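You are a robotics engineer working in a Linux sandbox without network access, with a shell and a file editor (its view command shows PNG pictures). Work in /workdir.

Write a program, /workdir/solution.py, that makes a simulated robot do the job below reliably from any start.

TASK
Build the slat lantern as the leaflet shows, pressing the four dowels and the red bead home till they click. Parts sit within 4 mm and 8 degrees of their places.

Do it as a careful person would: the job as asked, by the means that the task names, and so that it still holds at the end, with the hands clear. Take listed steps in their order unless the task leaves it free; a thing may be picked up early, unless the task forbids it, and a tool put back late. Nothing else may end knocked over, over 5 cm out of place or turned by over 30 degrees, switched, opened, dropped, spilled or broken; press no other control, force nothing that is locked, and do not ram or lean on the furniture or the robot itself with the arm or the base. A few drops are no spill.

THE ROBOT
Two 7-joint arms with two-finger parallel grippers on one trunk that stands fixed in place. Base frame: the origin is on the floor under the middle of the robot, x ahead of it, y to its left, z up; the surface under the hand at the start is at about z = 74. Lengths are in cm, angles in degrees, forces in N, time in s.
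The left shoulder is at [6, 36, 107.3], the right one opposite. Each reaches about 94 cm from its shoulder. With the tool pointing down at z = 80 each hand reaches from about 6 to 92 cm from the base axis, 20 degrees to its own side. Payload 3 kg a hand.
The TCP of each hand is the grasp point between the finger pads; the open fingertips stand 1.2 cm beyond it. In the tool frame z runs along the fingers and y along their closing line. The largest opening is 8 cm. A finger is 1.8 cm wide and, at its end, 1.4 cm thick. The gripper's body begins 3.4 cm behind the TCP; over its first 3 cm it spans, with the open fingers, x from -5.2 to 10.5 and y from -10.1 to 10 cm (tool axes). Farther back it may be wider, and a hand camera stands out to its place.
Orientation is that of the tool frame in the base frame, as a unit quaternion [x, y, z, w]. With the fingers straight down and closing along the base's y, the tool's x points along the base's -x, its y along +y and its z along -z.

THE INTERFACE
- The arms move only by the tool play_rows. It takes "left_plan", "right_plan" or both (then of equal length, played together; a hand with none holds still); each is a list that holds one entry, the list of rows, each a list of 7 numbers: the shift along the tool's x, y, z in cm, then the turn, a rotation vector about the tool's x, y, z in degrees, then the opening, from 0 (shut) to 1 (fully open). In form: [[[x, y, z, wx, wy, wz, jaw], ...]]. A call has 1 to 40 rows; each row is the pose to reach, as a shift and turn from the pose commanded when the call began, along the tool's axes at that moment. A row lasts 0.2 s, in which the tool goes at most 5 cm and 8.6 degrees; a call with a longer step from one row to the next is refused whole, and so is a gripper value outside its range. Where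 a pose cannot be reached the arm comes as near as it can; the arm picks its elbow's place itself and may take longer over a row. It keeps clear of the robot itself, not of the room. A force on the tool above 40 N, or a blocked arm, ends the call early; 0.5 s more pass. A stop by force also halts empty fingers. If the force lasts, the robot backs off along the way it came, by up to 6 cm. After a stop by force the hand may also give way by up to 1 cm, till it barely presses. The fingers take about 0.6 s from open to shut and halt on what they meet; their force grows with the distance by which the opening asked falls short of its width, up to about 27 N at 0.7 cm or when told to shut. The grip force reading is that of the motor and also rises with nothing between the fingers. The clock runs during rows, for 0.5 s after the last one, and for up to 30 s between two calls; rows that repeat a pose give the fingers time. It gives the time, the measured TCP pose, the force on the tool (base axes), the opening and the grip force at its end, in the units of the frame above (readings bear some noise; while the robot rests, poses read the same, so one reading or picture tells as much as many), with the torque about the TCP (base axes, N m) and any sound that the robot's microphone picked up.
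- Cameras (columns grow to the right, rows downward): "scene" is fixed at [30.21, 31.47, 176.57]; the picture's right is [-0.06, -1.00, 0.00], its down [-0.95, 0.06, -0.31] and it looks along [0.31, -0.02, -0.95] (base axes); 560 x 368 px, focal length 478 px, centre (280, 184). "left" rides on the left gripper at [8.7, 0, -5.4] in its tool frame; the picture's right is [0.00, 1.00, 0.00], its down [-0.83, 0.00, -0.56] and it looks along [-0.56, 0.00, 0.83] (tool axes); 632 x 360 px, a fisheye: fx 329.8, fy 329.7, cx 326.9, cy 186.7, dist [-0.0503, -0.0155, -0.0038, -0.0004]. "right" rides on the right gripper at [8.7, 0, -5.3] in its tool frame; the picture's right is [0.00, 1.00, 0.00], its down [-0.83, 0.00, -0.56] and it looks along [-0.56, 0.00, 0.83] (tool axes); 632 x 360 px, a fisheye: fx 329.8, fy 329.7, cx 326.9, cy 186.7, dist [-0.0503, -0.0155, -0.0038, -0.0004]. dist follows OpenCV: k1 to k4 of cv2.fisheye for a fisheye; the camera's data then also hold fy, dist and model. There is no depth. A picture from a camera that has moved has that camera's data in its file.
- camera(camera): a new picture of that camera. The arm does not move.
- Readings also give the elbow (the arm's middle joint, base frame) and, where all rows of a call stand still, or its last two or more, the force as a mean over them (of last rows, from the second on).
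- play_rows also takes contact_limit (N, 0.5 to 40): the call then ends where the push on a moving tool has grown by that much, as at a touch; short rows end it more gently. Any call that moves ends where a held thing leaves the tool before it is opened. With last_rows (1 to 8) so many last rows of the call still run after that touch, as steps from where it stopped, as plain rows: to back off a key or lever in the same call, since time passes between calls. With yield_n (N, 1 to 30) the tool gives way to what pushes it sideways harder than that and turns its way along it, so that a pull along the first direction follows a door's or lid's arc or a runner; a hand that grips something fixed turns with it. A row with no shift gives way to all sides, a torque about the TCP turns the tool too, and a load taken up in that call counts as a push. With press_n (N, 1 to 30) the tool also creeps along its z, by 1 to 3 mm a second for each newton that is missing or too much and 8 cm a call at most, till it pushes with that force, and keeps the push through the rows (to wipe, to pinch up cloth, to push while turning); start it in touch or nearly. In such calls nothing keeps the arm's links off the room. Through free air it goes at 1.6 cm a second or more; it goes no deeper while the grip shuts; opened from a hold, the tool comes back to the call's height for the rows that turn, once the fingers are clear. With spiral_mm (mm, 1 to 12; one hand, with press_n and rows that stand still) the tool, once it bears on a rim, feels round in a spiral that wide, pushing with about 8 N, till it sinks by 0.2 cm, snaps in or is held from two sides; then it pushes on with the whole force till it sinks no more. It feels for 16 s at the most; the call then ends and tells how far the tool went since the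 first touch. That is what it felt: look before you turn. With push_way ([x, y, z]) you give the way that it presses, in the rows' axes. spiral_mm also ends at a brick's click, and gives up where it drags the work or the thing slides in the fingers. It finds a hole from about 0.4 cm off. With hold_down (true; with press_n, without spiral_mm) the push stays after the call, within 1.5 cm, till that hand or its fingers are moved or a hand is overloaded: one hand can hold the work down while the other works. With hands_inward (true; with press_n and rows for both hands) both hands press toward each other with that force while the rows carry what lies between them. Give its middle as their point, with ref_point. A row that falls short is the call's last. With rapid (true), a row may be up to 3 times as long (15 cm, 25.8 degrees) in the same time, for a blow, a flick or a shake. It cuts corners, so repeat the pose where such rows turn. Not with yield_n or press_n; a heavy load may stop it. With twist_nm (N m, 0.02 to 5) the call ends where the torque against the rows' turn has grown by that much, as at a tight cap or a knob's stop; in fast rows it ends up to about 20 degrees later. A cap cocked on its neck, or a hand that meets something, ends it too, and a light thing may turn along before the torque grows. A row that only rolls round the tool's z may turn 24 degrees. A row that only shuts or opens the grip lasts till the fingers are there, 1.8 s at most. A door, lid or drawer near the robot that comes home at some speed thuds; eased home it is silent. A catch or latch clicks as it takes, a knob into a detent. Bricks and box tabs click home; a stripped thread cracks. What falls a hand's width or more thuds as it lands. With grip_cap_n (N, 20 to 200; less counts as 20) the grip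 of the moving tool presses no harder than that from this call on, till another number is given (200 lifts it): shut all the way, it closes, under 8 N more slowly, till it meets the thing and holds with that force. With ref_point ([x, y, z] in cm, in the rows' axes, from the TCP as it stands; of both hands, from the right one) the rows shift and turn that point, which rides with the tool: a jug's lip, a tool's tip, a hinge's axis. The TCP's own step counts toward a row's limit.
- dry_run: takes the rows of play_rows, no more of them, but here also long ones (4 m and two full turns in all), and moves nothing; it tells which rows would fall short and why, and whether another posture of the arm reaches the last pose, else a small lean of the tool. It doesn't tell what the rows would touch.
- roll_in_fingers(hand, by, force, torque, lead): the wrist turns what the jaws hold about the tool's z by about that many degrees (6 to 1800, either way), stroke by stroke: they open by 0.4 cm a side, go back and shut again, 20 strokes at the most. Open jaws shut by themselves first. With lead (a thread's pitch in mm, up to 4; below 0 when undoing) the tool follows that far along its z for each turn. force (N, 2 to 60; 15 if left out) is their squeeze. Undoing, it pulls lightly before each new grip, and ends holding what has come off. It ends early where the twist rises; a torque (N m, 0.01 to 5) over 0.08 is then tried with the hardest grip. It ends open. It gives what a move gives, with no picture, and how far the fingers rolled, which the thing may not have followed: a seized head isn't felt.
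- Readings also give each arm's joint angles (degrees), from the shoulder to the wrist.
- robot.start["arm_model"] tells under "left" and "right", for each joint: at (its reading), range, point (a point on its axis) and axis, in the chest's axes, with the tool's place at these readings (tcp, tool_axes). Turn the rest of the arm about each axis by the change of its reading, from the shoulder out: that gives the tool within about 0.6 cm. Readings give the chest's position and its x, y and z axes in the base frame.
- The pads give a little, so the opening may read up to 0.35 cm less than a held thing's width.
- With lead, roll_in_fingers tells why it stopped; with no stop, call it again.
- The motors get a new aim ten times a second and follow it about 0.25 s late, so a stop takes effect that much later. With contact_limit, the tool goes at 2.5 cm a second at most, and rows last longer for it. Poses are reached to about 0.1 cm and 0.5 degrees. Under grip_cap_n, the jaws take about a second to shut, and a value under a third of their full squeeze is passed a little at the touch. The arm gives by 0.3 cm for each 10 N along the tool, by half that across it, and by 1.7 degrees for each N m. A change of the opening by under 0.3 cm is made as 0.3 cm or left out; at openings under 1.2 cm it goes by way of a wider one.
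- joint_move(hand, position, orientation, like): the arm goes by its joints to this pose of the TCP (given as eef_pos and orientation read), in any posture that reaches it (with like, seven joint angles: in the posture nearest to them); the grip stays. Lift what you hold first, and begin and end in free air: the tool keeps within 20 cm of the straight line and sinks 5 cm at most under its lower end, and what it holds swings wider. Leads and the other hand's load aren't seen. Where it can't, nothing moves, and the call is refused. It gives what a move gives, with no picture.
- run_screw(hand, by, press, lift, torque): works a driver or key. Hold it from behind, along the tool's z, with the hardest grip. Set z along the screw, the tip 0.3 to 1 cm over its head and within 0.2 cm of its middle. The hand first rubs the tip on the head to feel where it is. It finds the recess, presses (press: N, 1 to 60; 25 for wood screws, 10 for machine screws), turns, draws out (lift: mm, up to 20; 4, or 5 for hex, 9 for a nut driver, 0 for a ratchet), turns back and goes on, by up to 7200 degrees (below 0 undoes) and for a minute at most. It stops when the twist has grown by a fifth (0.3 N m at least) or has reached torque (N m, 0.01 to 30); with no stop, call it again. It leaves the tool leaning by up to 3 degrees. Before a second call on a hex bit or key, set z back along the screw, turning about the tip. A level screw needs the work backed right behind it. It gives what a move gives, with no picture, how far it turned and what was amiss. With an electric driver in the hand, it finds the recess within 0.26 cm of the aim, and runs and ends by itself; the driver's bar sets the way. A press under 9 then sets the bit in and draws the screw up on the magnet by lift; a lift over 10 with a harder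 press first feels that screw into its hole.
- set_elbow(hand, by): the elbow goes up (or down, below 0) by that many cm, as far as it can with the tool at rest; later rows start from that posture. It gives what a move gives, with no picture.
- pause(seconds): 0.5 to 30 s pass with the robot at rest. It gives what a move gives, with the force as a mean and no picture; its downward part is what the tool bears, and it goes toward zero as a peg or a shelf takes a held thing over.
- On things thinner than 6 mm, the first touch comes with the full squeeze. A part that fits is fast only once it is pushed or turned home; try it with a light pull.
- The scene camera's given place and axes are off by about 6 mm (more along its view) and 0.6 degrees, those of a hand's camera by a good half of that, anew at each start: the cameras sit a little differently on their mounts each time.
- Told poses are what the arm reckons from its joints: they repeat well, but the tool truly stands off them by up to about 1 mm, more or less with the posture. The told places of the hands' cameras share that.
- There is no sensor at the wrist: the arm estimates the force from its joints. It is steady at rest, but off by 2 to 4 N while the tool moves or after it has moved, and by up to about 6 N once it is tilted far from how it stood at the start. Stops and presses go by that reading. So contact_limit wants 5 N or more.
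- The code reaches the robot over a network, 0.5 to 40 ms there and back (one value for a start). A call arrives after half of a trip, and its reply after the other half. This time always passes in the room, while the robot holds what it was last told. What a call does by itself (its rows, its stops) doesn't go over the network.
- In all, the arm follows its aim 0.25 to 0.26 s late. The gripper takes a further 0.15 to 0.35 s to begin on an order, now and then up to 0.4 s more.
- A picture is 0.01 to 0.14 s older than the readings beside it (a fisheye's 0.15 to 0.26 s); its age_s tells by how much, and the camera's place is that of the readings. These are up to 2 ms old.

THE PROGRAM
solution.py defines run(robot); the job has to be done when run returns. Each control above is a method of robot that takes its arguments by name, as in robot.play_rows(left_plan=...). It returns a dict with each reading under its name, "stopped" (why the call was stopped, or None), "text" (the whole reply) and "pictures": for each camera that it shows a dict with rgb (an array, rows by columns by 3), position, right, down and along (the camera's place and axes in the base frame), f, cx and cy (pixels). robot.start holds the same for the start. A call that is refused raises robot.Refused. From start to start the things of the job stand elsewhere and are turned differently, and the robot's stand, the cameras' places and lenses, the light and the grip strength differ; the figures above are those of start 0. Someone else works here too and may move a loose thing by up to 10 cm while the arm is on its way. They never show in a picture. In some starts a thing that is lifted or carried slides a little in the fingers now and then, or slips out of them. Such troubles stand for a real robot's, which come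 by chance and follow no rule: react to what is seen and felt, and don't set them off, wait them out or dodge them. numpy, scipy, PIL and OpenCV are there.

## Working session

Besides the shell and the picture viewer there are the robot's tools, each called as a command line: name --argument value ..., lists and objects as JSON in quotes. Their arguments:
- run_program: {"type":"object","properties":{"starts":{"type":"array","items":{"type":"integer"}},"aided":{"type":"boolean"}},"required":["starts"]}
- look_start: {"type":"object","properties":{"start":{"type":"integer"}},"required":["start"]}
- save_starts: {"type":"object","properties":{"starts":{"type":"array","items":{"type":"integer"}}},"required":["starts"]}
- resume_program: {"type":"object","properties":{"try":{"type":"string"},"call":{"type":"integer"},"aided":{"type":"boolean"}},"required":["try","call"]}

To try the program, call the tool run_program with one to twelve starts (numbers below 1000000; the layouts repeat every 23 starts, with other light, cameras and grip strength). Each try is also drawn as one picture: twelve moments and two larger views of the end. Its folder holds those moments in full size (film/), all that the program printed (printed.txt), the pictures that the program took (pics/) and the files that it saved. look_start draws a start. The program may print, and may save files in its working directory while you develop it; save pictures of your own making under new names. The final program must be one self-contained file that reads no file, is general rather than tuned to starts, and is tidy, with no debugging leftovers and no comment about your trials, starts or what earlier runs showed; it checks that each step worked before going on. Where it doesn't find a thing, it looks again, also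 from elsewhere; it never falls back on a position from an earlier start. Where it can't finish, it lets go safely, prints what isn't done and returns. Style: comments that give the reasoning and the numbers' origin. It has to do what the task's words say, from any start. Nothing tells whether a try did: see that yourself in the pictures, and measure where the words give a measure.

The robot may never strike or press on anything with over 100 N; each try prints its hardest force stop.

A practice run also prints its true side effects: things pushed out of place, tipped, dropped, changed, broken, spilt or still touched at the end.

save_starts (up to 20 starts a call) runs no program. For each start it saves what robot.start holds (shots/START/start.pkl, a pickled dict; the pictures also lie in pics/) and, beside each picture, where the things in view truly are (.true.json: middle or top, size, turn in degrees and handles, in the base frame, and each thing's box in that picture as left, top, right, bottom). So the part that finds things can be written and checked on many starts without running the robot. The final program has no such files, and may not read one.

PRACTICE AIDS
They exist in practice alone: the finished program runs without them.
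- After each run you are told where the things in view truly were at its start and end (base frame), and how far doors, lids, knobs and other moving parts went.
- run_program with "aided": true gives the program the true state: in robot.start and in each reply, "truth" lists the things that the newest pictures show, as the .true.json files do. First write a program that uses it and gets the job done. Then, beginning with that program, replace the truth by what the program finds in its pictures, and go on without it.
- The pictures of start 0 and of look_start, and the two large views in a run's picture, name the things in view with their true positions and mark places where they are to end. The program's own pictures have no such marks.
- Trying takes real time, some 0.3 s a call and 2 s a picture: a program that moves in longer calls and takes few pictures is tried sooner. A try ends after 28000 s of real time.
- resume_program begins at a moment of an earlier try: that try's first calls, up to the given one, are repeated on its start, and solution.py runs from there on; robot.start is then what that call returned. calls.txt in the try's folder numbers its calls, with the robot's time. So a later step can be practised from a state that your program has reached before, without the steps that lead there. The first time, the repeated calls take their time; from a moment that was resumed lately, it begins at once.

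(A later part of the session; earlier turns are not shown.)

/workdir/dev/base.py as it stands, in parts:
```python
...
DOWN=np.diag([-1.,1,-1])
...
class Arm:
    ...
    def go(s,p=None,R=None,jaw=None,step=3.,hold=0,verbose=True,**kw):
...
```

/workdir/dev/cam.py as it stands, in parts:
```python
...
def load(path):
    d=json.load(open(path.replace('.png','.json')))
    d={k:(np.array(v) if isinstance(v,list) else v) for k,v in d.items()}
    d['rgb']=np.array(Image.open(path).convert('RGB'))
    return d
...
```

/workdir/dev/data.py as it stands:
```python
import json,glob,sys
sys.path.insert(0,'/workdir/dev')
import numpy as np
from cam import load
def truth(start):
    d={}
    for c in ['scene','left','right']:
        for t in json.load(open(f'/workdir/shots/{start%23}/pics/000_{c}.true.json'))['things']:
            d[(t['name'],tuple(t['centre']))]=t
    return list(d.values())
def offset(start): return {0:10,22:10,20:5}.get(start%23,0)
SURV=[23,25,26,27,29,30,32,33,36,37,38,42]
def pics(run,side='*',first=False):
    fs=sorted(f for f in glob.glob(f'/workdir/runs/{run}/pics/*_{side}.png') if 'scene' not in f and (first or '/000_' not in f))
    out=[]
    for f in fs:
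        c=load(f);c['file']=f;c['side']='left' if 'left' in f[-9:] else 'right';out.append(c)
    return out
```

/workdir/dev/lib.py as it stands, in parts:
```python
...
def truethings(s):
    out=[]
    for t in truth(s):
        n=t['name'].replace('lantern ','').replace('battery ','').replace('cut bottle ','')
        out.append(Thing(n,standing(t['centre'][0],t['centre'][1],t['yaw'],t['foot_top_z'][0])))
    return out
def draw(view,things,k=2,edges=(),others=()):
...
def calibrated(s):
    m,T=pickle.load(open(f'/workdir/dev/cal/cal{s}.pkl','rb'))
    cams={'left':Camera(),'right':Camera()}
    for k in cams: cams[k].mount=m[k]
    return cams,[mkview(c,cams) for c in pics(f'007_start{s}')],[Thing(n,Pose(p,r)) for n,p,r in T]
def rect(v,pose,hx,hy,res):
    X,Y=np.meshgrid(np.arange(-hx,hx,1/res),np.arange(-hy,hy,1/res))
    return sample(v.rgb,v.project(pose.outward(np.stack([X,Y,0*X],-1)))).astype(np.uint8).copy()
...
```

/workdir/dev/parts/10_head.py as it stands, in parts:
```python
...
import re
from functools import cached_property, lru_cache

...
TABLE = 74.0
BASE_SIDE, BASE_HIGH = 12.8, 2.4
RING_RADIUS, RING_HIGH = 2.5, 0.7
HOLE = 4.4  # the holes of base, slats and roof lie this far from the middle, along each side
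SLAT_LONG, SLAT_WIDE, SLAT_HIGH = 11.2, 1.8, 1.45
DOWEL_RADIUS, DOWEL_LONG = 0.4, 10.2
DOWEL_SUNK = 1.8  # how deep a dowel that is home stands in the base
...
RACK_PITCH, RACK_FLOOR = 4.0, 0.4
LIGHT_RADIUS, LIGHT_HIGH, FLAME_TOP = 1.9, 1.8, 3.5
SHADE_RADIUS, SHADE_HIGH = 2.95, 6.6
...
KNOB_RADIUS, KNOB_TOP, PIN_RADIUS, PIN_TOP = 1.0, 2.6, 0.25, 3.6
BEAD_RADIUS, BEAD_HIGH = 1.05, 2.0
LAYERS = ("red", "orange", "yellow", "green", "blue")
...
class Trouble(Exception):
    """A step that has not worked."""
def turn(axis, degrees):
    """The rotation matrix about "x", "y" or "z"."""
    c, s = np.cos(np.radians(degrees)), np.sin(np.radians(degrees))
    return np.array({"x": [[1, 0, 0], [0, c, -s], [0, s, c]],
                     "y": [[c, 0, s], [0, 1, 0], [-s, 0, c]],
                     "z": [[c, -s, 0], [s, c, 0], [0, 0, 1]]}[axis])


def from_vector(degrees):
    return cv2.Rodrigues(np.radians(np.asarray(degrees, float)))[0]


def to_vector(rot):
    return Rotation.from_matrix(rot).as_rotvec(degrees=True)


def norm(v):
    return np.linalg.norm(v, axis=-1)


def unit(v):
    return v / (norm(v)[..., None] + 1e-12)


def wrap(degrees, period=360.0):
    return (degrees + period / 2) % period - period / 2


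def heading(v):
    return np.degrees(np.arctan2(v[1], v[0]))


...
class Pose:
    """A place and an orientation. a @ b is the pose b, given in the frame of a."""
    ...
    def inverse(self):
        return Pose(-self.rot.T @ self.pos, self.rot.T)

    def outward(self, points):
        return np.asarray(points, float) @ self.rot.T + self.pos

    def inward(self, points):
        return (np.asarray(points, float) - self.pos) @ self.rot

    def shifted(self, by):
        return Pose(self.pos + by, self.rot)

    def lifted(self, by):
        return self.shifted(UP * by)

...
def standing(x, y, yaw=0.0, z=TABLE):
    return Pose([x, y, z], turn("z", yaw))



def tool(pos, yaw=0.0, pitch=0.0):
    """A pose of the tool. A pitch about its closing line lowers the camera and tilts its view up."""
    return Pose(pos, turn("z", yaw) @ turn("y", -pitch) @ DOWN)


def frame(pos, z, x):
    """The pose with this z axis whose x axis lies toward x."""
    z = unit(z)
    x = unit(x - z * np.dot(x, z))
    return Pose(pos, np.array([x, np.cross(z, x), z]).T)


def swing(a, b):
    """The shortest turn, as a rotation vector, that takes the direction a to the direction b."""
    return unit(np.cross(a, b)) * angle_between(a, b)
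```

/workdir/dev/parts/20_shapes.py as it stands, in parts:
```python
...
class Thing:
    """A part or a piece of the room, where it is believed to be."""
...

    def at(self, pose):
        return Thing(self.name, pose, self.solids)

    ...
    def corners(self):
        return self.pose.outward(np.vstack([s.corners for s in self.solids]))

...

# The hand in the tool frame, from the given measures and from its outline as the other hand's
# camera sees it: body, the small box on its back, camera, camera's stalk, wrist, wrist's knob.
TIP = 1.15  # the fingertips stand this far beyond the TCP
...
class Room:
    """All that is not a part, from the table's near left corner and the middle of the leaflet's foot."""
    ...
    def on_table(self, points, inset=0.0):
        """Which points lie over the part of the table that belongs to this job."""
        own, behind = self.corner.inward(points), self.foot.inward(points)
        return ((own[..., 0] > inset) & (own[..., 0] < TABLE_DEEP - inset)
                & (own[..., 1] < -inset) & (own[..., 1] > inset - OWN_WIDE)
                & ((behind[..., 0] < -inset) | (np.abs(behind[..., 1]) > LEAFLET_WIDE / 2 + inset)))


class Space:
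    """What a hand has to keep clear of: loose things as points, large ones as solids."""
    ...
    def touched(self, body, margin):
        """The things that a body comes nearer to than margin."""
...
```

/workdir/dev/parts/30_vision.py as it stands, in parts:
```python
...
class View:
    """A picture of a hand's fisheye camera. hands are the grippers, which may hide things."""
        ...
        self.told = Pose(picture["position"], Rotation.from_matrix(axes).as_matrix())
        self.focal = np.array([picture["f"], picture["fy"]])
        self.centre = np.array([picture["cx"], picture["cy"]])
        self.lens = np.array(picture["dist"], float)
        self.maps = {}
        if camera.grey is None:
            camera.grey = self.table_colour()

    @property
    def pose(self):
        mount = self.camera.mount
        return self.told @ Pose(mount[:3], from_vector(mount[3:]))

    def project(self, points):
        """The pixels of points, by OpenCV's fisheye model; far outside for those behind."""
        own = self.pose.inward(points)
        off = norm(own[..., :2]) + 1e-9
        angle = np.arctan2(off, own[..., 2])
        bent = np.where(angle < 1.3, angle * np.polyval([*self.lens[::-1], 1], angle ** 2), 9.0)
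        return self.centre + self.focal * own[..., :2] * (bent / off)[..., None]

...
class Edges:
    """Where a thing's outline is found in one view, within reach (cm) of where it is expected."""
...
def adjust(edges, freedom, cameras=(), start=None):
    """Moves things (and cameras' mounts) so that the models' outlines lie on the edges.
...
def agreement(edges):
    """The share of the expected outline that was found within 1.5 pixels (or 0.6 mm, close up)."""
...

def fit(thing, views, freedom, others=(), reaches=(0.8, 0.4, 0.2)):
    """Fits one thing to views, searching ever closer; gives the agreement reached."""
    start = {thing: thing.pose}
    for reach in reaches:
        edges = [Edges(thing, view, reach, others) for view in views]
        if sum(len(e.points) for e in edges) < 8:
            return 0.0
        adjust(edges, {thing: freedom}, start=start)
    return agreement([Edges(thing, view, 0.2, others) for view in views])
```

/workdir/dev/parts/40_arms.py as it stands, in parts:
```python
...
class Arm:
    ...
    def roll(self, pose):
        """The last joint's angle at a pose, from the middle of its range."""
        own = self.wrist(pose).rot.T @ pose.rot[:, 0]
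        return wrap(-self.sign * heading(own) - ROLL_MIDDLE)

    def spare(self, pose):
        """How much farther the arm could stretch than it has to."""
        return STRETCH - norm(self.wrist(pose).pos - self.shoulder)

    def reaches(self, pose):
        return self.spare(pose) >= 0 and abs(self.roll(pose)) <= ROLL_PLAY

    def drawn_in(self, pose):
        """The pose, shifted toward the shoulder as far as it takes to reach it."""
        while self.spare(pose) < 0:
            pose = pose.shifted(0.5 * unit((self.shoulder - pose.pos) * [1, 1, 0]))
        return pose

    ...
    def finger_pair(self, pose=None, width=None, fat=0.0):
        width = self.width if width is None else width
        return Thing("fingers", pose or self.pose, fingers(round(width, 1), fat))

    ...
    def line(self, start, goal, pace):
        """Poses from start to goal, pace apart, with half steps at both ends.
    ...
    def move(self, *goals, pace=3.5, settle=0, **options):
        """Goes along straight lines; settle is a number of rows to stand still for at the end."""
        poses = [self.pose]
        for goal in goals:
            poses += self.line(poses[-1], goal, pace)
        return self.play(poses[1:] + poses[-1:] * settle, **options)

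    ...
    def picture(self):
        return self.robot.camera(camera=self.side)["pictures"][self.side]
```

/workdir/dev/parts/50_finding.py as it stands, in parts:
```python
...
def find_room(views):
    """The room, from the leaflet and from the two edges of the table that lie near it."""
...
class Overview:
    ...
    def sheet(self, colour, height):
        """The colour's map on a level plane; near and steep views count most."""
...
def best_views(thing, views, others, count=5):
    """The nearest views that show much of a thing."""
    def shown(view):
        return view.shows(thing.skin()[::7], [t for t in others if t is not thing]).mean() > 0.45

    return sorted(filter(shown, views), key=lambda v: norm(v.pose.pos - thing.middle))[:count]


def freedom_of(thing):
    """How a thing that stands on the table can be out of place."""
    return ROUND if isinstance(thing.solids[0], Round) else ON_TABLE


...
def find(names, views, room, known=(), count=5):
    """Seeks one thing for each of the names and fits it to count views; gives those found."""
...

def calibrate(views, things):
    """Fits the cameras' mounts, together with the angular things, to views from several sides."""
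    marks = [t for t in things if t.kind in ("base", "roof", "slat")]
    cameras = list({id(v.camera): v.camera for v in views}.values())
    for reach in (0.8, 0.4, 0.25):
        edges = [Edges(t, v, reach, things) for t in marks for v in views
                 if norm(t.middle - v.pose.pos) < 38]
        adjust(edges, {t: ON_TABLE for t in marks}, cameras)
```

```bash
cd /workdir && python3 - <<'EOF'
p='dev/parts/20_shapes.py';s=open(p).read()
s=s.replace('''# The hand in the tool frame, from''','''class Seated(Thing):
    """A part that sits on another thing, at a place in that one's frame, and moves with it."""

    def __init__(self, name, holder, place):
        self.holder = holder
        super().__init__(name, holder.pose @ place)

    @property
    def pose(self):
        return self.holder.pose @ self.place

    @pose.setter
    def pose(self, pose):
        self.place = self.holder.pose.inverse() @ pose


# The hand in the tool frame, from''')
s=s.replace('''    def at(self, pose):''','''    @property
    def is_round(self):
        return isinstance(self.solids[0], Round)

    def at(self, pose):''')
open(p,'w').write(s)
p='dev/parts/50_finding.py';s=open(p).read()
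s=s.replace("isinstance(thing.solids[0], Round)","thing.is_round")
open(p,'w').write(s)
p='dev/parts/30_vision.py';s=open(p).read()
a=s.index("def fit(thing")
s=s[:a]+'''def fit(thing, views, freedom, others=(), reaches=(0.8, 0.4, 0.2), riders=()):
    """Fits a thing, with parts seated on it, to views, searching ever closer; gives the agreement."""
    def edges(reach):
        return [Edges(t, view, reach, others) for t in (thing, *riders) for view in views]

    start = {thing: thing.pose}
    for reach in reaches:
        found = edges(reach)
        if sum(len(e.points) for e in found) < 8:
            return 0.0
        adjust(found, {thing: freedom}, start=start)
    return agreement(edges(0.2))
'''
open(p,'w').write(s)
EOF
cat > dev/parts/60_bench.py <<'EOF'
# ---------------------------------------------------------------------------------------------
# The bench: what lies where, and how the hands get about
# ---------------------------------------------------------------------------------------------
# Clearances. Things are known to about 0.15 cm, the room and the hand's own shape to about 0.4.
FINGER_ROOM, BODY_ROOM, TRAVEL_ROOM = 0.15, 0.55, 0.7
TOUCH = 10.0  # a push that counts as a touch; the force reading is off by up to 6 N

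# Where the hands look from, as seen from the table's near left corner: x, y, z, yaw, pitch. The
# yaws differ widely because only a turn about the vertical shows how a camera sits in its mount.
LOOKOUTS = {"left": [(6, -16, 23, 0, 0), (20, -14, 28, 0, -10), (18, -30, 21, -70, 0),
                     (16, -36, 20, 0, 0), (18, -42, 21, 55, 0), (8, -52, 25, -15, 0)],
            "right": [(6, -64, 26, 0, 0), (24, -68, 28, 0, -5), (12, -50, 22, 55, 0),
                      (14, -58, 23, -30, 0)]}
KIT = ["base", "roof", "rack", "shade", "tea light", "bead"] + [c + " slat" for c in LAYERS] * 2


class Bench:
    def __init__(self, robot):
        self.robot = robot
        self.left, self.right = Arm(robot, "left"), Arm(robot, "right")
        self.room = None
        self.loose = []  # what stands on the table
        self.seated = []  # what sits in the rack or on the base

    def other(self, arm):
        return self.right if arm is self.left else self.left

    @property
    def things(self):
        return self.loose + self.seated

    def named(self, name):
        return [t for t in self.loose if t.name == name]

    def on(self, holder):
        return [t for t in self.seated if t.holder is holder]

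    # --- getting about ---
    def space(self, arm=None, without=()):
        """What is in the way; with an arm, the other arm too."""
        large = list(self.room.furniture)
        if arm:
            other = self.other(arm)
            large += [*other.body(other.pose), other.finger_pair()]
        return Space([t for t in self.things if t not in without], large)

    @staticmethod
    def in_way(arm, space, pose, width=None, load=None, room=None):
        """The things that the arm comes too near to at a pose; room is the clearance for all of it."""
        found = space.touched(arm.finger_pair(pose, width), room or FINGER_ROOM)
        for body in arm.body(pose):
            found |= space.touched(body, room or BODY_ROOM)
        if load:
            found |= space.touched(load.at(pose @ load.pose), room or FINGER_ROOM)
        return found

    def ways(self, arm, goal):
        """Ways to a goal: over the top, ever higher, straight or by a place with room to turn in."""
        top = max(arm.pose.pos[2], goal.pos[2])
        for height in (top, top + 3, top + 7, top + 12):
            first, last = (arm.drawn_in(Pose([*p.pos[:2], height], p.rot)) for p in (arm.pose, goal))
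            yield [first, last, goal]
            middle = self.room.corner.inward((first.pos + last.pos) / 2)
            for x, y in ((middle[0], -18), (12, -18), (8, -26)):
                via = self.room.corner.outward([min(x, middle[0]), min(y, middle[1]), middle[2]])
                yield [first, *(arm.drawn_in(Pose(via, p.rot)) for p in (first, last)), last, goal]

    def route(self, arm, goal):
        """A free way to a goal, or None. What the hand is near to already mustn't come nearer."""
        space = self.space(arm)
        if not arm.reaches(goal):
            return None
        near = set().union(*(self.in_way(arm, space, pose, load=arm.load, room=TRAVEL_ROOM)
                             for pose in (arm.pose, goal)))

        def free(pose):
            found = self.in_way(arm, space, pose, load=arm.load, room=TRAVEL_ROOM)
            return (arm.spare(pose) > -0.5 and found <= near
                    and not (found and self.in_way(arm, space, pose, load=arm.load, room=0.1)))

        for way in self.ways(arm, goal):
            way = [b for a, b in zip([arm.pose] + way, way) if b is goal or not a.close_to(b)]
            if all(free(pose) for a, b in zip([arm.pose] + way, way) for pose in arm.line(a, b, 1.4)):
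                return way
        return None

    def travel(self, arm, goal):
        """Takes a hand to a goal in free air and lets it come to rest there."""
        way = self.route(arm, goal)
        if way is None:
            self.park(self.other(arm))
            way = self.route(arm, goal)
        if way is None:
            raise Trouble(f"there is no free way for the {arm.side} hand")
        stopped = arm.move(*way, settle=2)
        if stopped:
            raise Trouble(f"the {arm.side} hand was stopped on its way ({stopped})")
        if not arm.pose.close_to(goal):
            raise Trouble(f"the {arm.side} hand fell short of its goal")

    def park(self, arm):
        """Takes a hand out of the other one's way, to the front of its own shoulder."""
        spot = tool([52, 34 if arm is self.left else -42, TABLE + 27])
        way = None if arm.pose.close_to(spot) else self.route(arm, spot)
        if way:
            arm.move(*way, pace=4.5)

    # --- looking ---
    def look(self, arm):
        other = self.other(arm)
        hands = [arm.finger_pair(fat=0.15), other.finger_pair(fat=0.3), *other.body(other.pose)]
        return View(arm.picture(), arm.camera, hands)

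    def tour(self):
        """Pictures of the whole table, from all lookouts that can be got to."""
        views = []
        for arm in (self.left, self.right):
            for x, y, z, yaw, pitch in LOOKOUTS[arm.side]:
                spot = arm.drawn_in(self.room.corner @ tool([x, y, z], yaw, pitch))
                if self.route(arm, spot):
                    self.travel(arm, spot)
                    views.append(self.look(arm))
            self.park(arm)
        return views

    def survey(self):
        """Finds the room and the kit, and calibrates the cameras on it."""
        # Nothing is known yet but that the hands start in free air, high over the table's front.
        self.right.move(tool([52, -42, TABLE + 29]))
        for y, pitch in ((22, 8), (12, 15), (30, 15)):
            self.left.move(tool([56, y, TABLE + 31], 0, pitch), settle=2)
            first = self.look(self.left)
            self.room = find_room([first])
            if self.room:
                break
        else:
            raise Trouble("the leaflet isn't to be seen")
        views = [first] + self.tour()
        self.room = find_room(views) or self.room
        # Until the cameras are calibrated their views disagree, so each mark is sought in one alone.
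        calibrate(views, find([n for n in KIT if is_mark(n)], views, self.room, count=1))
        self.room = find_room(views) or self.room
        self.loose = find(KIT, views, self.room)
        calibrate(views, self.loose)
        for thing in self.loose:
            fit(thing, best_views(thing, views, self.things), freedom_of(thing), self.things, (0.3,))
        for rack in self.named("rack"):
            self.seated += [Seated("dowel", rack, Pose([k * RACK_PITCH, 0, RACK_FLOOR]))
                            for k in (-1.5, -0.5, 0.5, 1.5)]
EOF
python3 - <<'EOF'
p='/workdir/dev/parts/50_finding.py';s=open(p).read()
s=s.replace('''def calibrate(views, things):
    """Fits the cameras' mounts, together with the angular things, to views from several sides."""
    marks = [t for t in things if t.kind in ("base", "roof", "slat")]''','''def is_mark(name):
    """Things with long, sharp edges serve as marks for the calibration."""
    return name.split()[-1] in ("base", "roof", "slat")


def calibrate(views, things):
    """Fits the cameras' mounts, together with the marks, to views from several sides."""
    marks = [t for t in things if is_mark(t.name)]''')
open(p,'w').write(s)
p='/workdir/dev/parts/10_head.py';s=open(p).read()
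s=s.replace('''    @property
    def yaw(self):''','''    def close_to(self, other):
        return norm(self.pos - other.pos) < 0.4 and norm(to_vector(self.rot.T @ other.rot)) < 2

    @property
    def yaw(self):''')
open(p,'w').write(s)
EOF
cat > dev/parts/70_grips.py <<'EOF'
# ---------------------------------------------------------------------------------------------
# Grips and places
# ---------------------------------------------------------------------------------------------
# For each kind: its width between the fingers, and how high over its foot the fingertips stay.
# They have to clear the ring (tea light) and the plate (roof); shade and dowel are held at the top.
GRIPS = {"slat": (SLAT_WIDE, 0.3), "light": (2 * LIGHT_RADIUS, 0.85), "shade": (2 * SHADE_RADIUS, 4.2),
         "dowel": (2 * DOWEL_RADIUS, 7.6), "roof": (2 * KNOB_RADIUS, 0.9), "bead": (2 * BEAD_RADIUS, 0.3)}
PAD = 0.45  # the point of the pads, beyond the TCP, that is put on the thing's axis
HOVER = 6.5  # a hand looks from this high over its grip; a whole slat is in view from there

Grip = namedtuple("Grip", "cost pose opening pitch offset")


def grips(thing, arm):
    """The ways in which an arm could reach and grip a thing, the plainest first.

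    The closing line is always level. A pitch about it adds reach and takes the hand away from what
    stands beside the thing; so does a grip off a slat's middle.
    """
    width, floor = GRIPS[thing.kind]
    bearing = heading(thing.pose.pos - arm.shoulder)
    if thing.kind == "slat":
        yaws, offsets = thing.pose.yaw + np.array([0, 180]), (0, -1, 1, -2, 2, -3, 3, -4, 4)
    else:
        yaws, offsets = bearing + np.arange(0, 360, 15), (0,)
    found = []
    for yaw, offset, pitch in itertools.product(yaws, offsets, (0, *range(-44, 45, 8))):
        lean = np.radians(abs(pitch))
        height = floor + (TIP - PAD) * np.cos(lean) + 0.9 * np.sin(lean)
        pose = tool(thing.pose.outward([offset, 0, height]), yaw, pitch) @ Pose([0, 0, -PAD])
        if arm.reaches(pose):
            cost = abs(pitch) / 12 + 0.8 * abs(offset) + abs(wrap(yaw - bearing)) / 70
            cost += max(0, 2 - arm.spare(pose)) / 2
            found += [Grip(cost + extra, pose, width + 2 * gap, pitch, offset)
                      for gap, extra in ((0.75, 0), (0.4, 0.4), (0.25, 1.5))]
    return sorted(found, key=lambda grip: grip.cost)


def approach(arm, pose, rise=HOVER):
    """The poses of the straight way down to a pose; the first is the one to look from."""
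    return [arm.drawn_in(pose.lifted(rise))] + [pose.lifted(rise * k) for k in (0.6, 0.3, 0)]


def places(name, done):
    """Where the next part of this name may go, in the base's frame; done lists the parts there."""
    kind, top = name.split()[-1], BASE_HIGH
    if kind == "dowel":
        spots = [standing(x, y, 0, top - DOWEL_SUNK) for x in (-HOLE, HOLE) for y in (-HOLE, HOLE)]
    elif kind == "slat":
        # The lowest pair lies along the base's grain, each further one across the one before.
        layer = LAYERS.index(name.split()[0])
        spots = [standing(0, 0, 90 * layer, top + layer * SLAT_HIGH) @ Pose([0, y, 0]) for y in (-HOLE, HOLE)]
    else:
        top += {"roof": len(LAYERS) * SLAT_HIGH, "bead": len(LAYERS) * SLAT_HIGH + KNOB_TOP}.get(kind, 0)
        spots = [standing(0, 0, 0, top)]
    return [s for s in spots if not any(t.name == name and norm(t.place.pos - s.pos) < 3 for t in done)]


def turns_of(thing):
    """The turns about its axis that leave a thing looking the same."""
    step = 15 if thing.is_round else 90 if thing.kind == "roof" else 180
    return [Pose(rot=turn("z", yaw)) for yaw in range(0, 360, step)]


DOWEL_TOP = BASE_HIGH - DOWEL_SUNK + DOWEL_LONG


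def entry(name):
    """How high over the base's foot a part is when it begins to engage, and when it is let go.

    A slat is let go on the dowels as soon as the inner finger comes to the shade's rim.
    """
    kind, seat = name.split()[-1], places(name, [])[0].pos[2]
    if kind == "slat":
        return DOWEL_TOP, BASE_HIGH + SHADE_HIGH
    return {"light": BASE_HIGH + RING_HIGH, "shade": BASE_HIGH + FLAME_TOP, "dowel": BASE_HIGH,
            "roof": DOWEL_TOP, "bead": seat + PIN_TOP - KNOB_TOP}[kind], seat
EOF
sed -i 's/^from functools import/from collections import namedtuple\nfrom functools import/' dev/parts/10_head.py
cat > /tmp/t.py <<'EOF'
import sys,time; sys.path.insert(0,'/workdir/dev')
from lib import *
for s in range(23):
    T=truethings(s);o=offset(s)
    b=[t for t in T if t.name=='base'][0]
    print(s,o,b.pose.pos[:2]-[0,o],round(b.pose.yaw),len(T),'maxx',max((b.pose.outward([x,y,0])[0]).round(1) for x in(-4.4,4.4) for y in(-4.4,4.4)))
EOF
python3 /tmp/t.py
```

```text
0 10 [73.5 16. ] -90 16 maxx 77.9
1 0 [74.5 15.6] -86 16 maxx 79.2
2 0 [74.4 18. ] -87 16 maxx 79.0
3 0 [74.1 16.5] -96 16 maxx 78.9
4 0 [74.  16.8] 175 16 maxx 78.8
5 0 [71.9 15.3] -93 16 maxx 76.5
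6 0 [73.5 16. ] -90 16 maxx 77.9
7 0 [73.6 15.9] -85 16 maxx 78.4
8 0 [73.2 14.2] -95 16 maxx 78.0
9 0 [74.8 14.6] -89 16 maxx 79.3
10 0 [73.6 13.9] -82 16 maxx 78.6
11 0 [74.1 17.6] -85 16 maxx 78.9
12 0 [73.9 16.5] -86 16 maxx 78.6
13 0 [72.4 16.3] -18 16 maxx 77.9
14 0 [73.1 14.3] -89 16 maxx 77.6
15 0 [74.9 13.7] -88 16 maxx 79.5
16 0 [73.8 16.8] -80 16 maxx 78.9
17 0 [74.2 15.4] -86 16 maxx 78.9
18 0 [74.5 15.5] -90 16 maxx 78.9
19 0 [74.3 17.5] 98 16 maxx 79.3
20 5 [74.1 16. ] -86 16 maxx 78.8
21 0 [73.  15.8] -86 16 maxx 77.7
22 10 [74.1 12.1] -89 16 maxx 78.6
```

```bash
cd /workdir && python3 - <<'EOF'
p='dev/parts/70_grips.py';s=open(p).read()
a=s.index("def approach");b=s.index("def places")
s=s[:a]+'''def approach(pose):
    """The way to a grip, along the fingers; the thing is in the middle of the picture all along it."""
    return [pose @ Pose([0, 0, -HOVER * share]) for share in (1, 0.6, 0.3, 0)]


def lift_off(arm, pose):
    """The way up from a grip: straight, till a dowel is out of its hole, then as the reach allows."""
    return [pose.lifted(2.6), arm.drawn_in(pose.lifted(5))]


'''+s[b:]
s+='''

def upright(pose):
    """The pose, stood straight by the shortest turn."""
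    return Pose(pose.pos, from_vector(swing(pose.rot[:, 2], UP)) @ pose.rot)


# A way to get at a thing: by a grip, to build it in or just to put it elsewhere, or by raking it
# along a stroke; blockers are the parts that have to be moved first.
Option = namedtuple("Option", "cost arm thing action grip stroke blockers")


class Planner(Bench):
    """Chooses grips, places and what to move first."""

    @property
    def base(self):
        return self.named("base")[0]

    def movable(self, things):
        return all(t in self.loose and t.kind in GRIPS for t in things)

    def blockers(self, arm, space, poses, width):
        """The parts in the way of these poses, or None if something is that can't be moved."""
        found = set()
        for pose in poses:
            found |= self.in_way(arm, space, pose, width)
            if arm.spare(pose) < -0.5 or not self.movable(found):
                return None
        return found

    def best_place(self, arm, space, load, turns=None):
        """The place on the lantern, turned as suits the hand, where a load can go; or None."""
        engage, release = entry(load.name)
        opening = GRIPS[load.kind][0] + 0.8
        # The far places come first, so that the hand never has to lean over what it has built.
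        spots = sorted(places(load.name, self.on(self.base)),
                       key=lambda s: -norm(self.base.pose.outward(s.pos) - arm.shoulder))
        for spot in spots:
            ends = [(spot @ t, self.base.pose @ spot @ t @ load.pose.inverse()) for t in turns_of(load)]
            for place, end in sorted(ends, key=lambda e: abs(arm.roll(e[1]) + ROLL_MIDDLE)):
                poses = [end.lifted(z - place.pos[2]) for z in (release, engage + 1.5)]
                if all(arm.reaches(p) and not self.in_way(arm, space, p, opening) for p in poses):
                    return place
        return None

    def grip_options(self, thing, arm, build):
        """The options by a grip, up to the first that nothing is in the way of."""
        space, placeable = self.space(), {}
        for grip in grips(thing, arm):
            if build and (abs(grip.offset) > 2 or grip.cost > 7):
                continue
            poses = approach(grip.pose)[::-1] + lift_off(arm, grip.pose)
            blockers = self.blockers(arm, space, poses, grip.opening)
            if blockers is None or thing in blockers:
                continue
            load = held(thing, grip.pose)
            key = (grip.pitch, round(load.pose.pos[0], 1))
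            if build and key not in placeable:
                placeable[key] = self.best_place(arm, self.space(without=[thing]), load)
            if not build or placeable[key]:
                yield Option(grip.cost, arm, thing, "build" if build else "shift", grip, None, blockers)
                if not blockers:
                    return

    def rake_options(self, slat):
        """Strokes that draw a slat sideways, with the fingers behind it, to where it can be gripped.

        The hand is 20 cm wide along its closing line but thin across it, so that the fingers get
        behind a slat that lies too near to the wall to be gripped.
        """
        arm, space, rest = self.left, self.space(), self.space(without=[slat])
        fixed = Space([t for t in self.things if not self.movable([t])], self.room.furniture)
        for side, offset in itertools.product((90, -90), (0, -2, 2)):
            away = turn("z", slat.pose.yaw + side)[:, 0]
            for length in np.arange(2, 15):
                end = slat.at(slat.pose.shifted(-away * length))
                if not self.room.on_table(end.corners()).all():
                    break
                if any(g.cost < 6 and not self.in_way(arm, fixed, g.pose, g.opening, room=None)
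                       and not self.in_way(arm, fixed, g.pose.shifted(away), g.opening)
                       for g in grips(end, arm)[:60]):
                    yield from self.strokes(slat, away, offset, length, space, rest)
                    break

    def strokes(self, slat, away, offset, length, space, rest):
        arm = self.left
        swept = set().union(*(rest.touched(slat.at(slat.pose.shifted(-away * d)), 0.4)
                              for d in np.arange(1, length + 1)))
        for pitch in (0, 8, 14, 20, 24):
            lean = np.radians(pitch)
            # The fingers' near face passes 0.35 behind the slat's top edge, their tips 0.3 over the table.
            height = 0.3 + TIP * np.cos(lean) + 0.9 * np.sin(lean)
            behind = SLAT_WIDE / 2 + 0.35 + 0.9 / np.cos(lean) + (SLAT_HIGH - height) * np.tan(lean)
            start = tool(slat.pose.outward([offset, 0, height]) + away * behind, heading(away), pitch)
            stroke = [start.shifted(-away * d) for d in np.linspace(0, length + 0.35, 4)]
            if not all(arm.reaches(p) for p in stroke) or not self.movable(swept):
                continue
            opening = 6 - 2 * abs(offset)
            down = self.blockers(arm, space, approach(start)[::-1], opening)
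            along = None if down is None else self.blockers(arm, rest, stroke + [stroke[-1].lifted(3)], opening)
            if along is not None and slat not in down:
                grip = Grip(0, start, opening, pitch, offset)
                yield Option(pitch / 12 + length / 4 + abs(offset), arm, slat, "rake", grip,
                             -away * (length + 0.35), swept | down | along)

    def choose(self, things, build, waiting=()):
        """The best option for one of the things. waiting are those that wait for it to be moved."""
        def best(options):
            options = [o for o in options if not o.blockers & set(waiting)]
            return min(options, key=lambda o: o.cost + 6 * len(o.blockers) + 5 * (o.action != "build"),
                       default=None)

        options = [o for t in things for o in self.grip_options(t, self.left, build)]
        if any(not o.blockers for o in options):
            return best(o for o in options if not o.blockers)
        for thing in things:
            if thing in self.seated:
                options += self.grip_options(thing, self.right, True)
                continue
            options += self.grip_options(thing, self.right, False)
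            if build:
                options += self.grip_options(thing, self.left, False)
            if thing.kind == "slat":
                options += self.rake_options(thing)
        return best(options)

    def free_spot(self, arm, load):
        """A pose on the table where a load is out of the way and easy for the left hand to take."""
        space, spots = self.space(without=[load]), []
        for x, y, yaw in itertools.product(range(5, 28, 2), range(-66, -21, 2), (0, -90, 90, 180)):
            spots.append((abs(x - 11) + abs(y + 38) / 2 + abs(yaw) / 12, x, y, yaw))
        for _, x, y, yaw in sorted(spots):
            laid = load.at(self.room.corner @ standing(x, y, yaw, 0))
            if not self.room.on_table(laid.corners(), 1).all() or space.touched(laid, 2.6) - {self.room.table}:
                continue
            end = laid.pose @ load.pose.inverse()
            if not arm.reaches(end) or self.blockers(arm, space, approach(end), arm.width + 1) != set():
                continue
            if any(self.blockers(self.left, space, approach(g.pose), g.opening) == set()
                   for g in grips(laid, self.left)[:9] if g.cost < 2.5):
                return laid.pose
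        return None
'''
s=s.replace('''def approach(pose):''','''def held(thing, pose):
    """The thing in the frame of the tool that grips it, with its y axis along the closing line if it is round."""
    own = pose.inverse() @ thing.pose
    if thing.is_round:
        own = frame(own.pos, own.rot[:, 2], np.cross([0, 1, 0], own.rot[:, 2]))
    return Thing(thing.name, own)


def approach(pose):''')
s=s.replace("load, turns=None)","load)").replace(", g.opening, room=None)",", g.opening)")
open(p,'w').write(s)
EOF
cat > dev/plan_test.py <<'EOF'
import sys,time; sys.path.insert(0,'/workdir/dev')
from lib import *
class R: pass
LEAF={3:(84,19.2),14:(84,17.3)}
def setup(s):
    r=R();r.start=pickle.load(open(f'/workdir/shots/{s}/start.pkl','rb'))
    P=Planner(r);o=offset(s);f=LEAF.get(s,(83.4,16))
    P.room=Room(standing(51.95,51.75+o),standing(f[0],f[1]+o))
    P.loose=[t for t in truethings(s) if t.name!='dowel'];rack=Thing('rack',standing(79.5,-6.5+o,90));P.loose.append(rack)
    P.seated=[Seated('dowel',rack,Pose([k*4,0,.4])) for k in(-1.5,-.5,.5,1.5)]
    P.left.pose=tool([52,34,101]);P.right.pose=tool([52,-42,101])
    return P
def act(P,things,build,log,waiting=()):
    o=P.choose(things,build,waiting)
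    if o is None: log.append(f'NONE({things[0].name}@{things[0].pose.pos[:2].round(1)})');raise Trouble
    if o.blockers:
        b=min(o.blockers,key=lambda t:t.pose.pos[1]);log.append('[');act(P,[b],False,log,[*waiting,o.thing]);log.append(']');return False
    t=o.thing;tag=f'{t.name[0]+t.name.split()[-1][0]}{"R" if o.arm is P.right else ""}'+(f'p{o.grip.pitch}' if o.grip.pitch else '')+(f'o{o.grip.offset}' if o.grip.offset else '')
    o.arm.width=o.grip.opening
    if not P.route(o.arm,approach(o.grip.pose)[0]): tag+='!noroute'
    if o.action=='rake':
        t.pose=t.pose.shifted(o.stroke-unit(o.stroke)*.35);log.append(f'RAKE{norm(o.stroke):.0f}:{tag}');return False
    load=held(t,o.grip.pose);o.arm.width=GRIPS[t.kind][0]
    (P.loose if t in P.loose else P.seated).remove(t)
    keep=o.arm.pose;o.arm.pose=lift_off(o.arm,o.grip.pose)[-1];o.arm.load=load
    try:
        if o.action=='shift':
            p=P.free_spot(o.arm,load)
            if p is None: log.append('NOSPOT:'+tag);raise Trouble
            if not P.route(o.arm,(p@load.pose.inverse()).lifted(2)): tag+='!nocarry'
            t.pose=p;P.loose.append(t);log.append('SHIFT:'+tag);return False
        pl=P.best_place(o.arm,P.space(),load)
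        if not P.route(o.arm,(P.base.pose@pl@load.pose.inverse()).lifted(entry(t.name)[0]+1.0-pl.pos[2])): tag+='!nocarry'
        P.seated.append(Seated(t.name,P.base,pl));log.append(tag);return True
    finally: o.arm.pose=keep;o.arm.load=None
if __name__=='__main__':
  for s in [int(a) for a in sys.argv[1:]]:
    P=setup(s);log=[];t0=time.time()
    for name in ['tea light','shade']+['dowel']*4+[c+' slat' for c in LAYERS for _ in(0,1)]+['roof']:
        try:
            for k in range(12):
                T=[t for t in P.things if t.name==name and t not in P.on(P.base)]
                if act(P,T,True,log): break
            else: log.append('LOOP');break
        except Trouble: break
    print(s,f'{time.time()-t0:.0f}s',' '.join(log),flush=True)
EOF
export OMP_NUM_THREADS=1 OPENBLAS_NUM_THREADS=1; (timeout 550 python3 dev/plan_test.py 0 1 2 3 4 5 > /tmp/o1 2>&1 &  timeout 550 python3 dev/plan_test.py 6 7 8 9 10 11 > /tmp/o2 2>&1; wait); cat /tmp/o1 /tmp/o2
```

```text
0 0s NONE(tea light@[88.  -1.6])
1 7s tlp4 ss ddp12 ddp20 ddp28 ddp36 rs NONE(red slat@[79.1 49. ])
2 27s tlp4 ss ddp12 ddp20 ddp28 ddp36 rs rsp12 oso-1 [ NONE(blue slat@[75.9 28.9])
3 13s tlp-4 ss ddp12 ddp20 ddp28 ddp36 rs rs os os NONE(yellow slat@[59.9 47.8])
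4 7s tlp-4 ss ddp12 ddp20 ddp28 ddp36 rsp-12 NONE(red slat@[82.1 47.7])
5 8s tlp20 ss ddp12 ddp20 ddp28 ddp36 rs NONE(red slat@[78.9 48.3])
6 2s NONE(tea light@[ 77.3 -18.3])
7 8s tlp-4 ss ddp12 ddp20 ddp28 ddp36 rsp20o2 NONE(red slat@[82.8 47.2])
8 7s tlp4 ss ddp12 ddp20 ddp28 ddp36 rsp-4 NONE(red slat@[81.3 47. ])
9 7s tlp4 ss ddp12 ddp20 ddp28 ddp36 rs NONE(red slat@[74.7 47.9])
10 9s tlp12 ss ddp12 ddp20 ddp28 ddp36 rs rsp-20 os osp4o2 ys NONE(yellow slat@[63.6 49. ])
11 8s tlp-4 ss ddp12 ddp20 ddp28 ddp36 rsp-20 NONE(red slat@[81.4 46.8])
```

```bash
cd /workdir && python3 - <<'EOF'
p='dev/parts/70_grips.py';s=open(p).read()
s=s.replace("""for d in np.arange(1, length + 1)))
""","""for d in np.arange(1, length + 1))) - {self.room.table}
""")
open(p,'w').write(s)
EOF
cat > /tmp/t.py <<'EOF'
import sys; sys.path.insert(0,'/workdir/dev')
from plan_test import *
for s in (0,6):
    P=setup(s);t=P.named('tea light')[0];sp=P.space()
    for arm in (P.left,P.right):
        G=[g for g in grips(t,arm) if g.opening<4.7 and g.opening>4.4];print(s,arm.side,len(G));out=[]
        for g in G:
            b=set().union(*(P.in_way(arm,sp,p,g.opening) for p in approach(g.pose)+lift_off(arm,g.pose)))
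            b0=P.in_way(arm,sp,g.pose,g.opening)
            out.append((len(b),round((g.pose@Pose(rot=DOWN)).yaw),g.pitch,sorted(x.name+('' if x in b0 else '*') for x in b)))
        for o in sorted(out)[:12]: print('  ',o)
cams,V,T=calibrated(37)
P=setup(14)
F=[t for t in P.room.furniture if t.name=='other kit']
sheet([draw(v,F[:2],2)[:, :] for v in (V[7],V[8],V[9])],2)
EOF
python3 /tmp/t.py
```

```text
0 left 0
0 right 0
6 left 0
6 right 192
   (1, -166, -20, ['other kit'])
   (1, -166, -12, ['other kit'])
   (1, -166, -4, ['other kit'])
   (1, -76, -12, ['other kit'])
   (1, -76, -4, ['other kit'])
   (1, -76, 0, ['other kit'])
   (1, -76, 4, ['other kit'])
   (1, -61, 4, ['other kit'])
   (1, -46, -12, ['other kit'])
   (1, -1, 20, ['other kit'])
   (1, -1, 28, ['other kit'])
   (1, 14, 0, ['other kit'])
```

View /workdir/v/a.png

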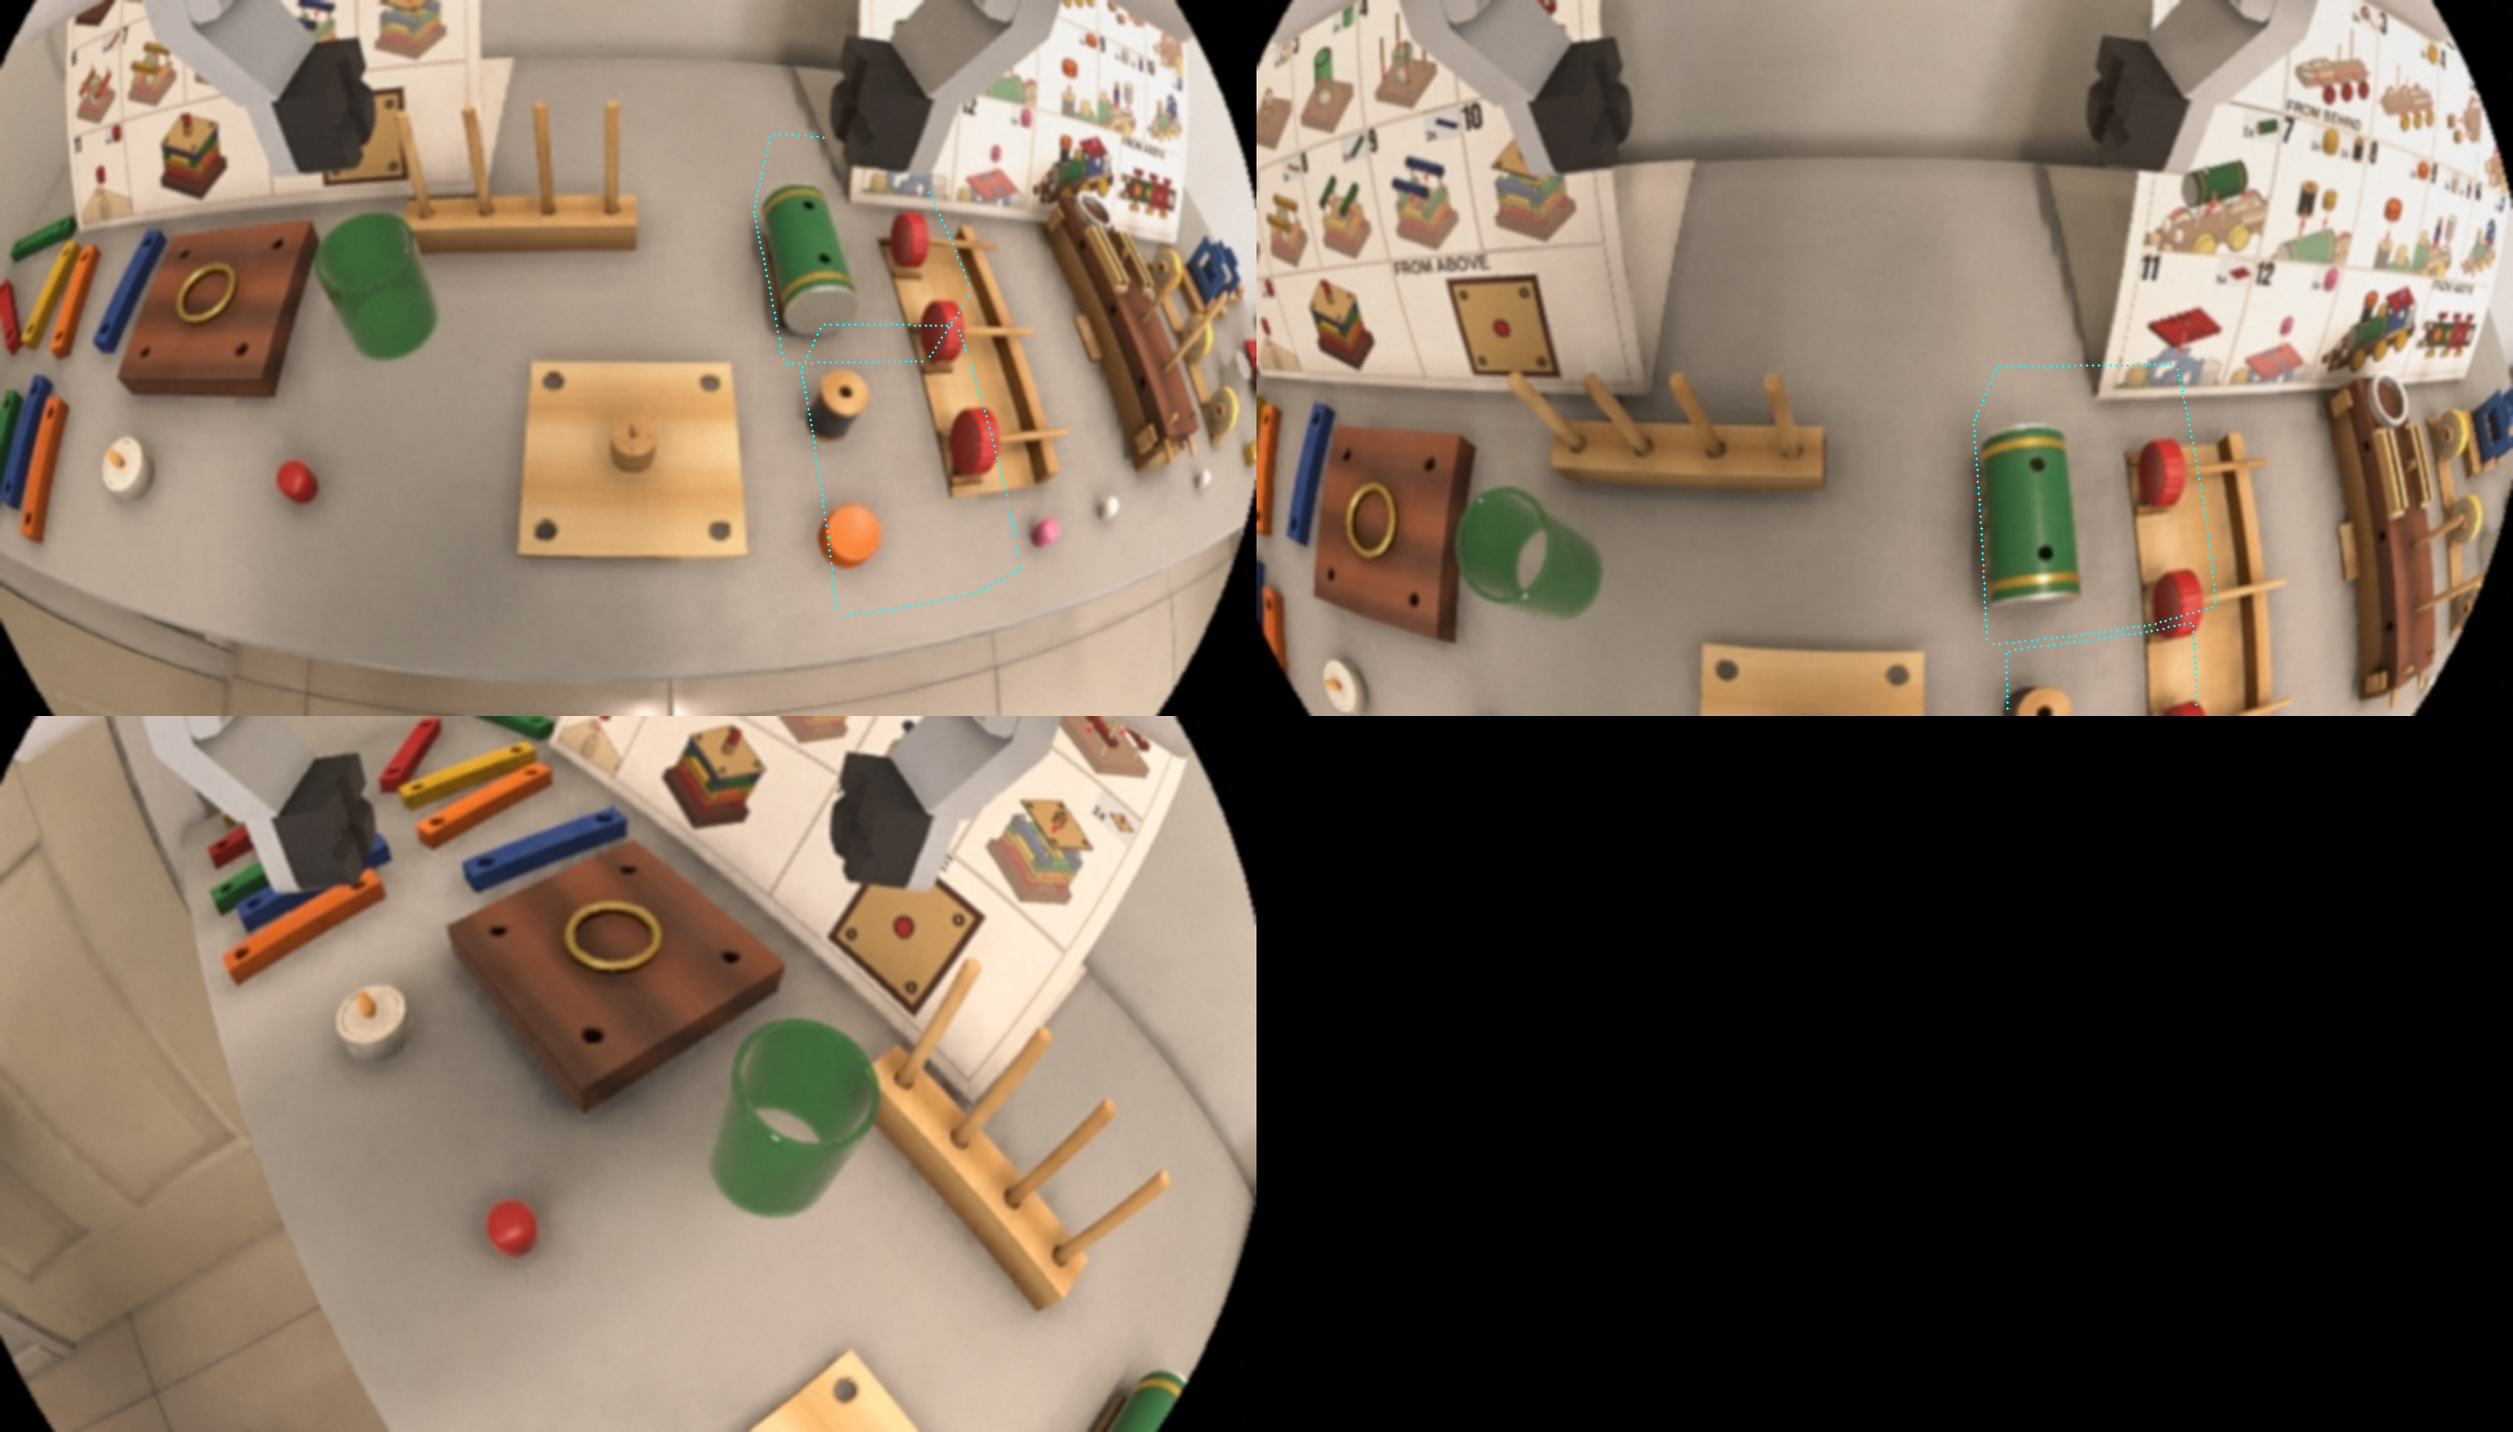

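```bash
cd /workdir && cat >> dev/lib.py <<'EOF'
def vray(v,uv):
    d=(np.array(uv,float)-v.centre)/v.focal;td=norm(d);th=td
    for _ in range(20): th=td/np.polyval([*v.lens[::-1],1],th*th)
    return v.pose.rot@np.r_[np.sin(th)*d/td,np.cos(th)]
def vtri(obs):
    A=np.zeros((3,3));b=np.zeros(3)
    for v,uv in obs:
        d=vray(v,uv);M=np.eye(3)-np.outer(d,d);A+=M;b+=M@v.pose.pos
    return np.linalg.solve(A,b)
def vonz(v,uv,z):
    d=vray(v,uv);return v.pose.pos+d*(z-v.pose.pos[2])/d[2]
EOF
cat > /tmp/t.py <<'EOF'
import sys; sys.path.insert(0,'/workdir/dev')
from lib import *
cams,V,T=calibrated(37)
u=lambda x,y:(631.75-x/2,359.75-y/2)
a,b=V[7],V[8]
for n,p,q in(('hole',(814,206),(786,467)),('hole',(829,260),(793,556)),('leaf',(858,200),(849,400)),('wheel',(915,218),(912,447)),('spool',(850,395),(793,716))):
    print(n,vtri([(a,u(*p)),(b,u(*q))]))
for p in((731,440),(813,440),(742,606),(828,600)): print(vonz(b,u(*p),76.5))
print(vonz(a,u(826,540),75),vonz(a,u(886,540),75))
ims=[]
for s in SURV:
    cams,V,T=calibrated(s);o=offset(s)
    ims.append(np.rot90(rect(V[7],standing(72,-28+o,0,76),20,12,9)))
sheet(ims,6,rot=False)
EOF
python3 /tmp/t.py
```

```text
hole [ 77.782 -24.599  78.857]
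hole [ 73.396 -24.547  78.824]
leaf [ 83.076 -30.2    74.768]
wheel [ 79.056 -32.656  77.138]
spool [ 65.64  -24.63   77.076]
[ 80.171 -22.49   76.5  ]
[ 80.016 -26.978  76.5  ]
[ 71.467 -22.488  76.5  ]
[ 71.38  -26.895  76.5  ]
[ 58.551 -22.784  75.   ] [ 58.233 -26.09   75.   ]
```

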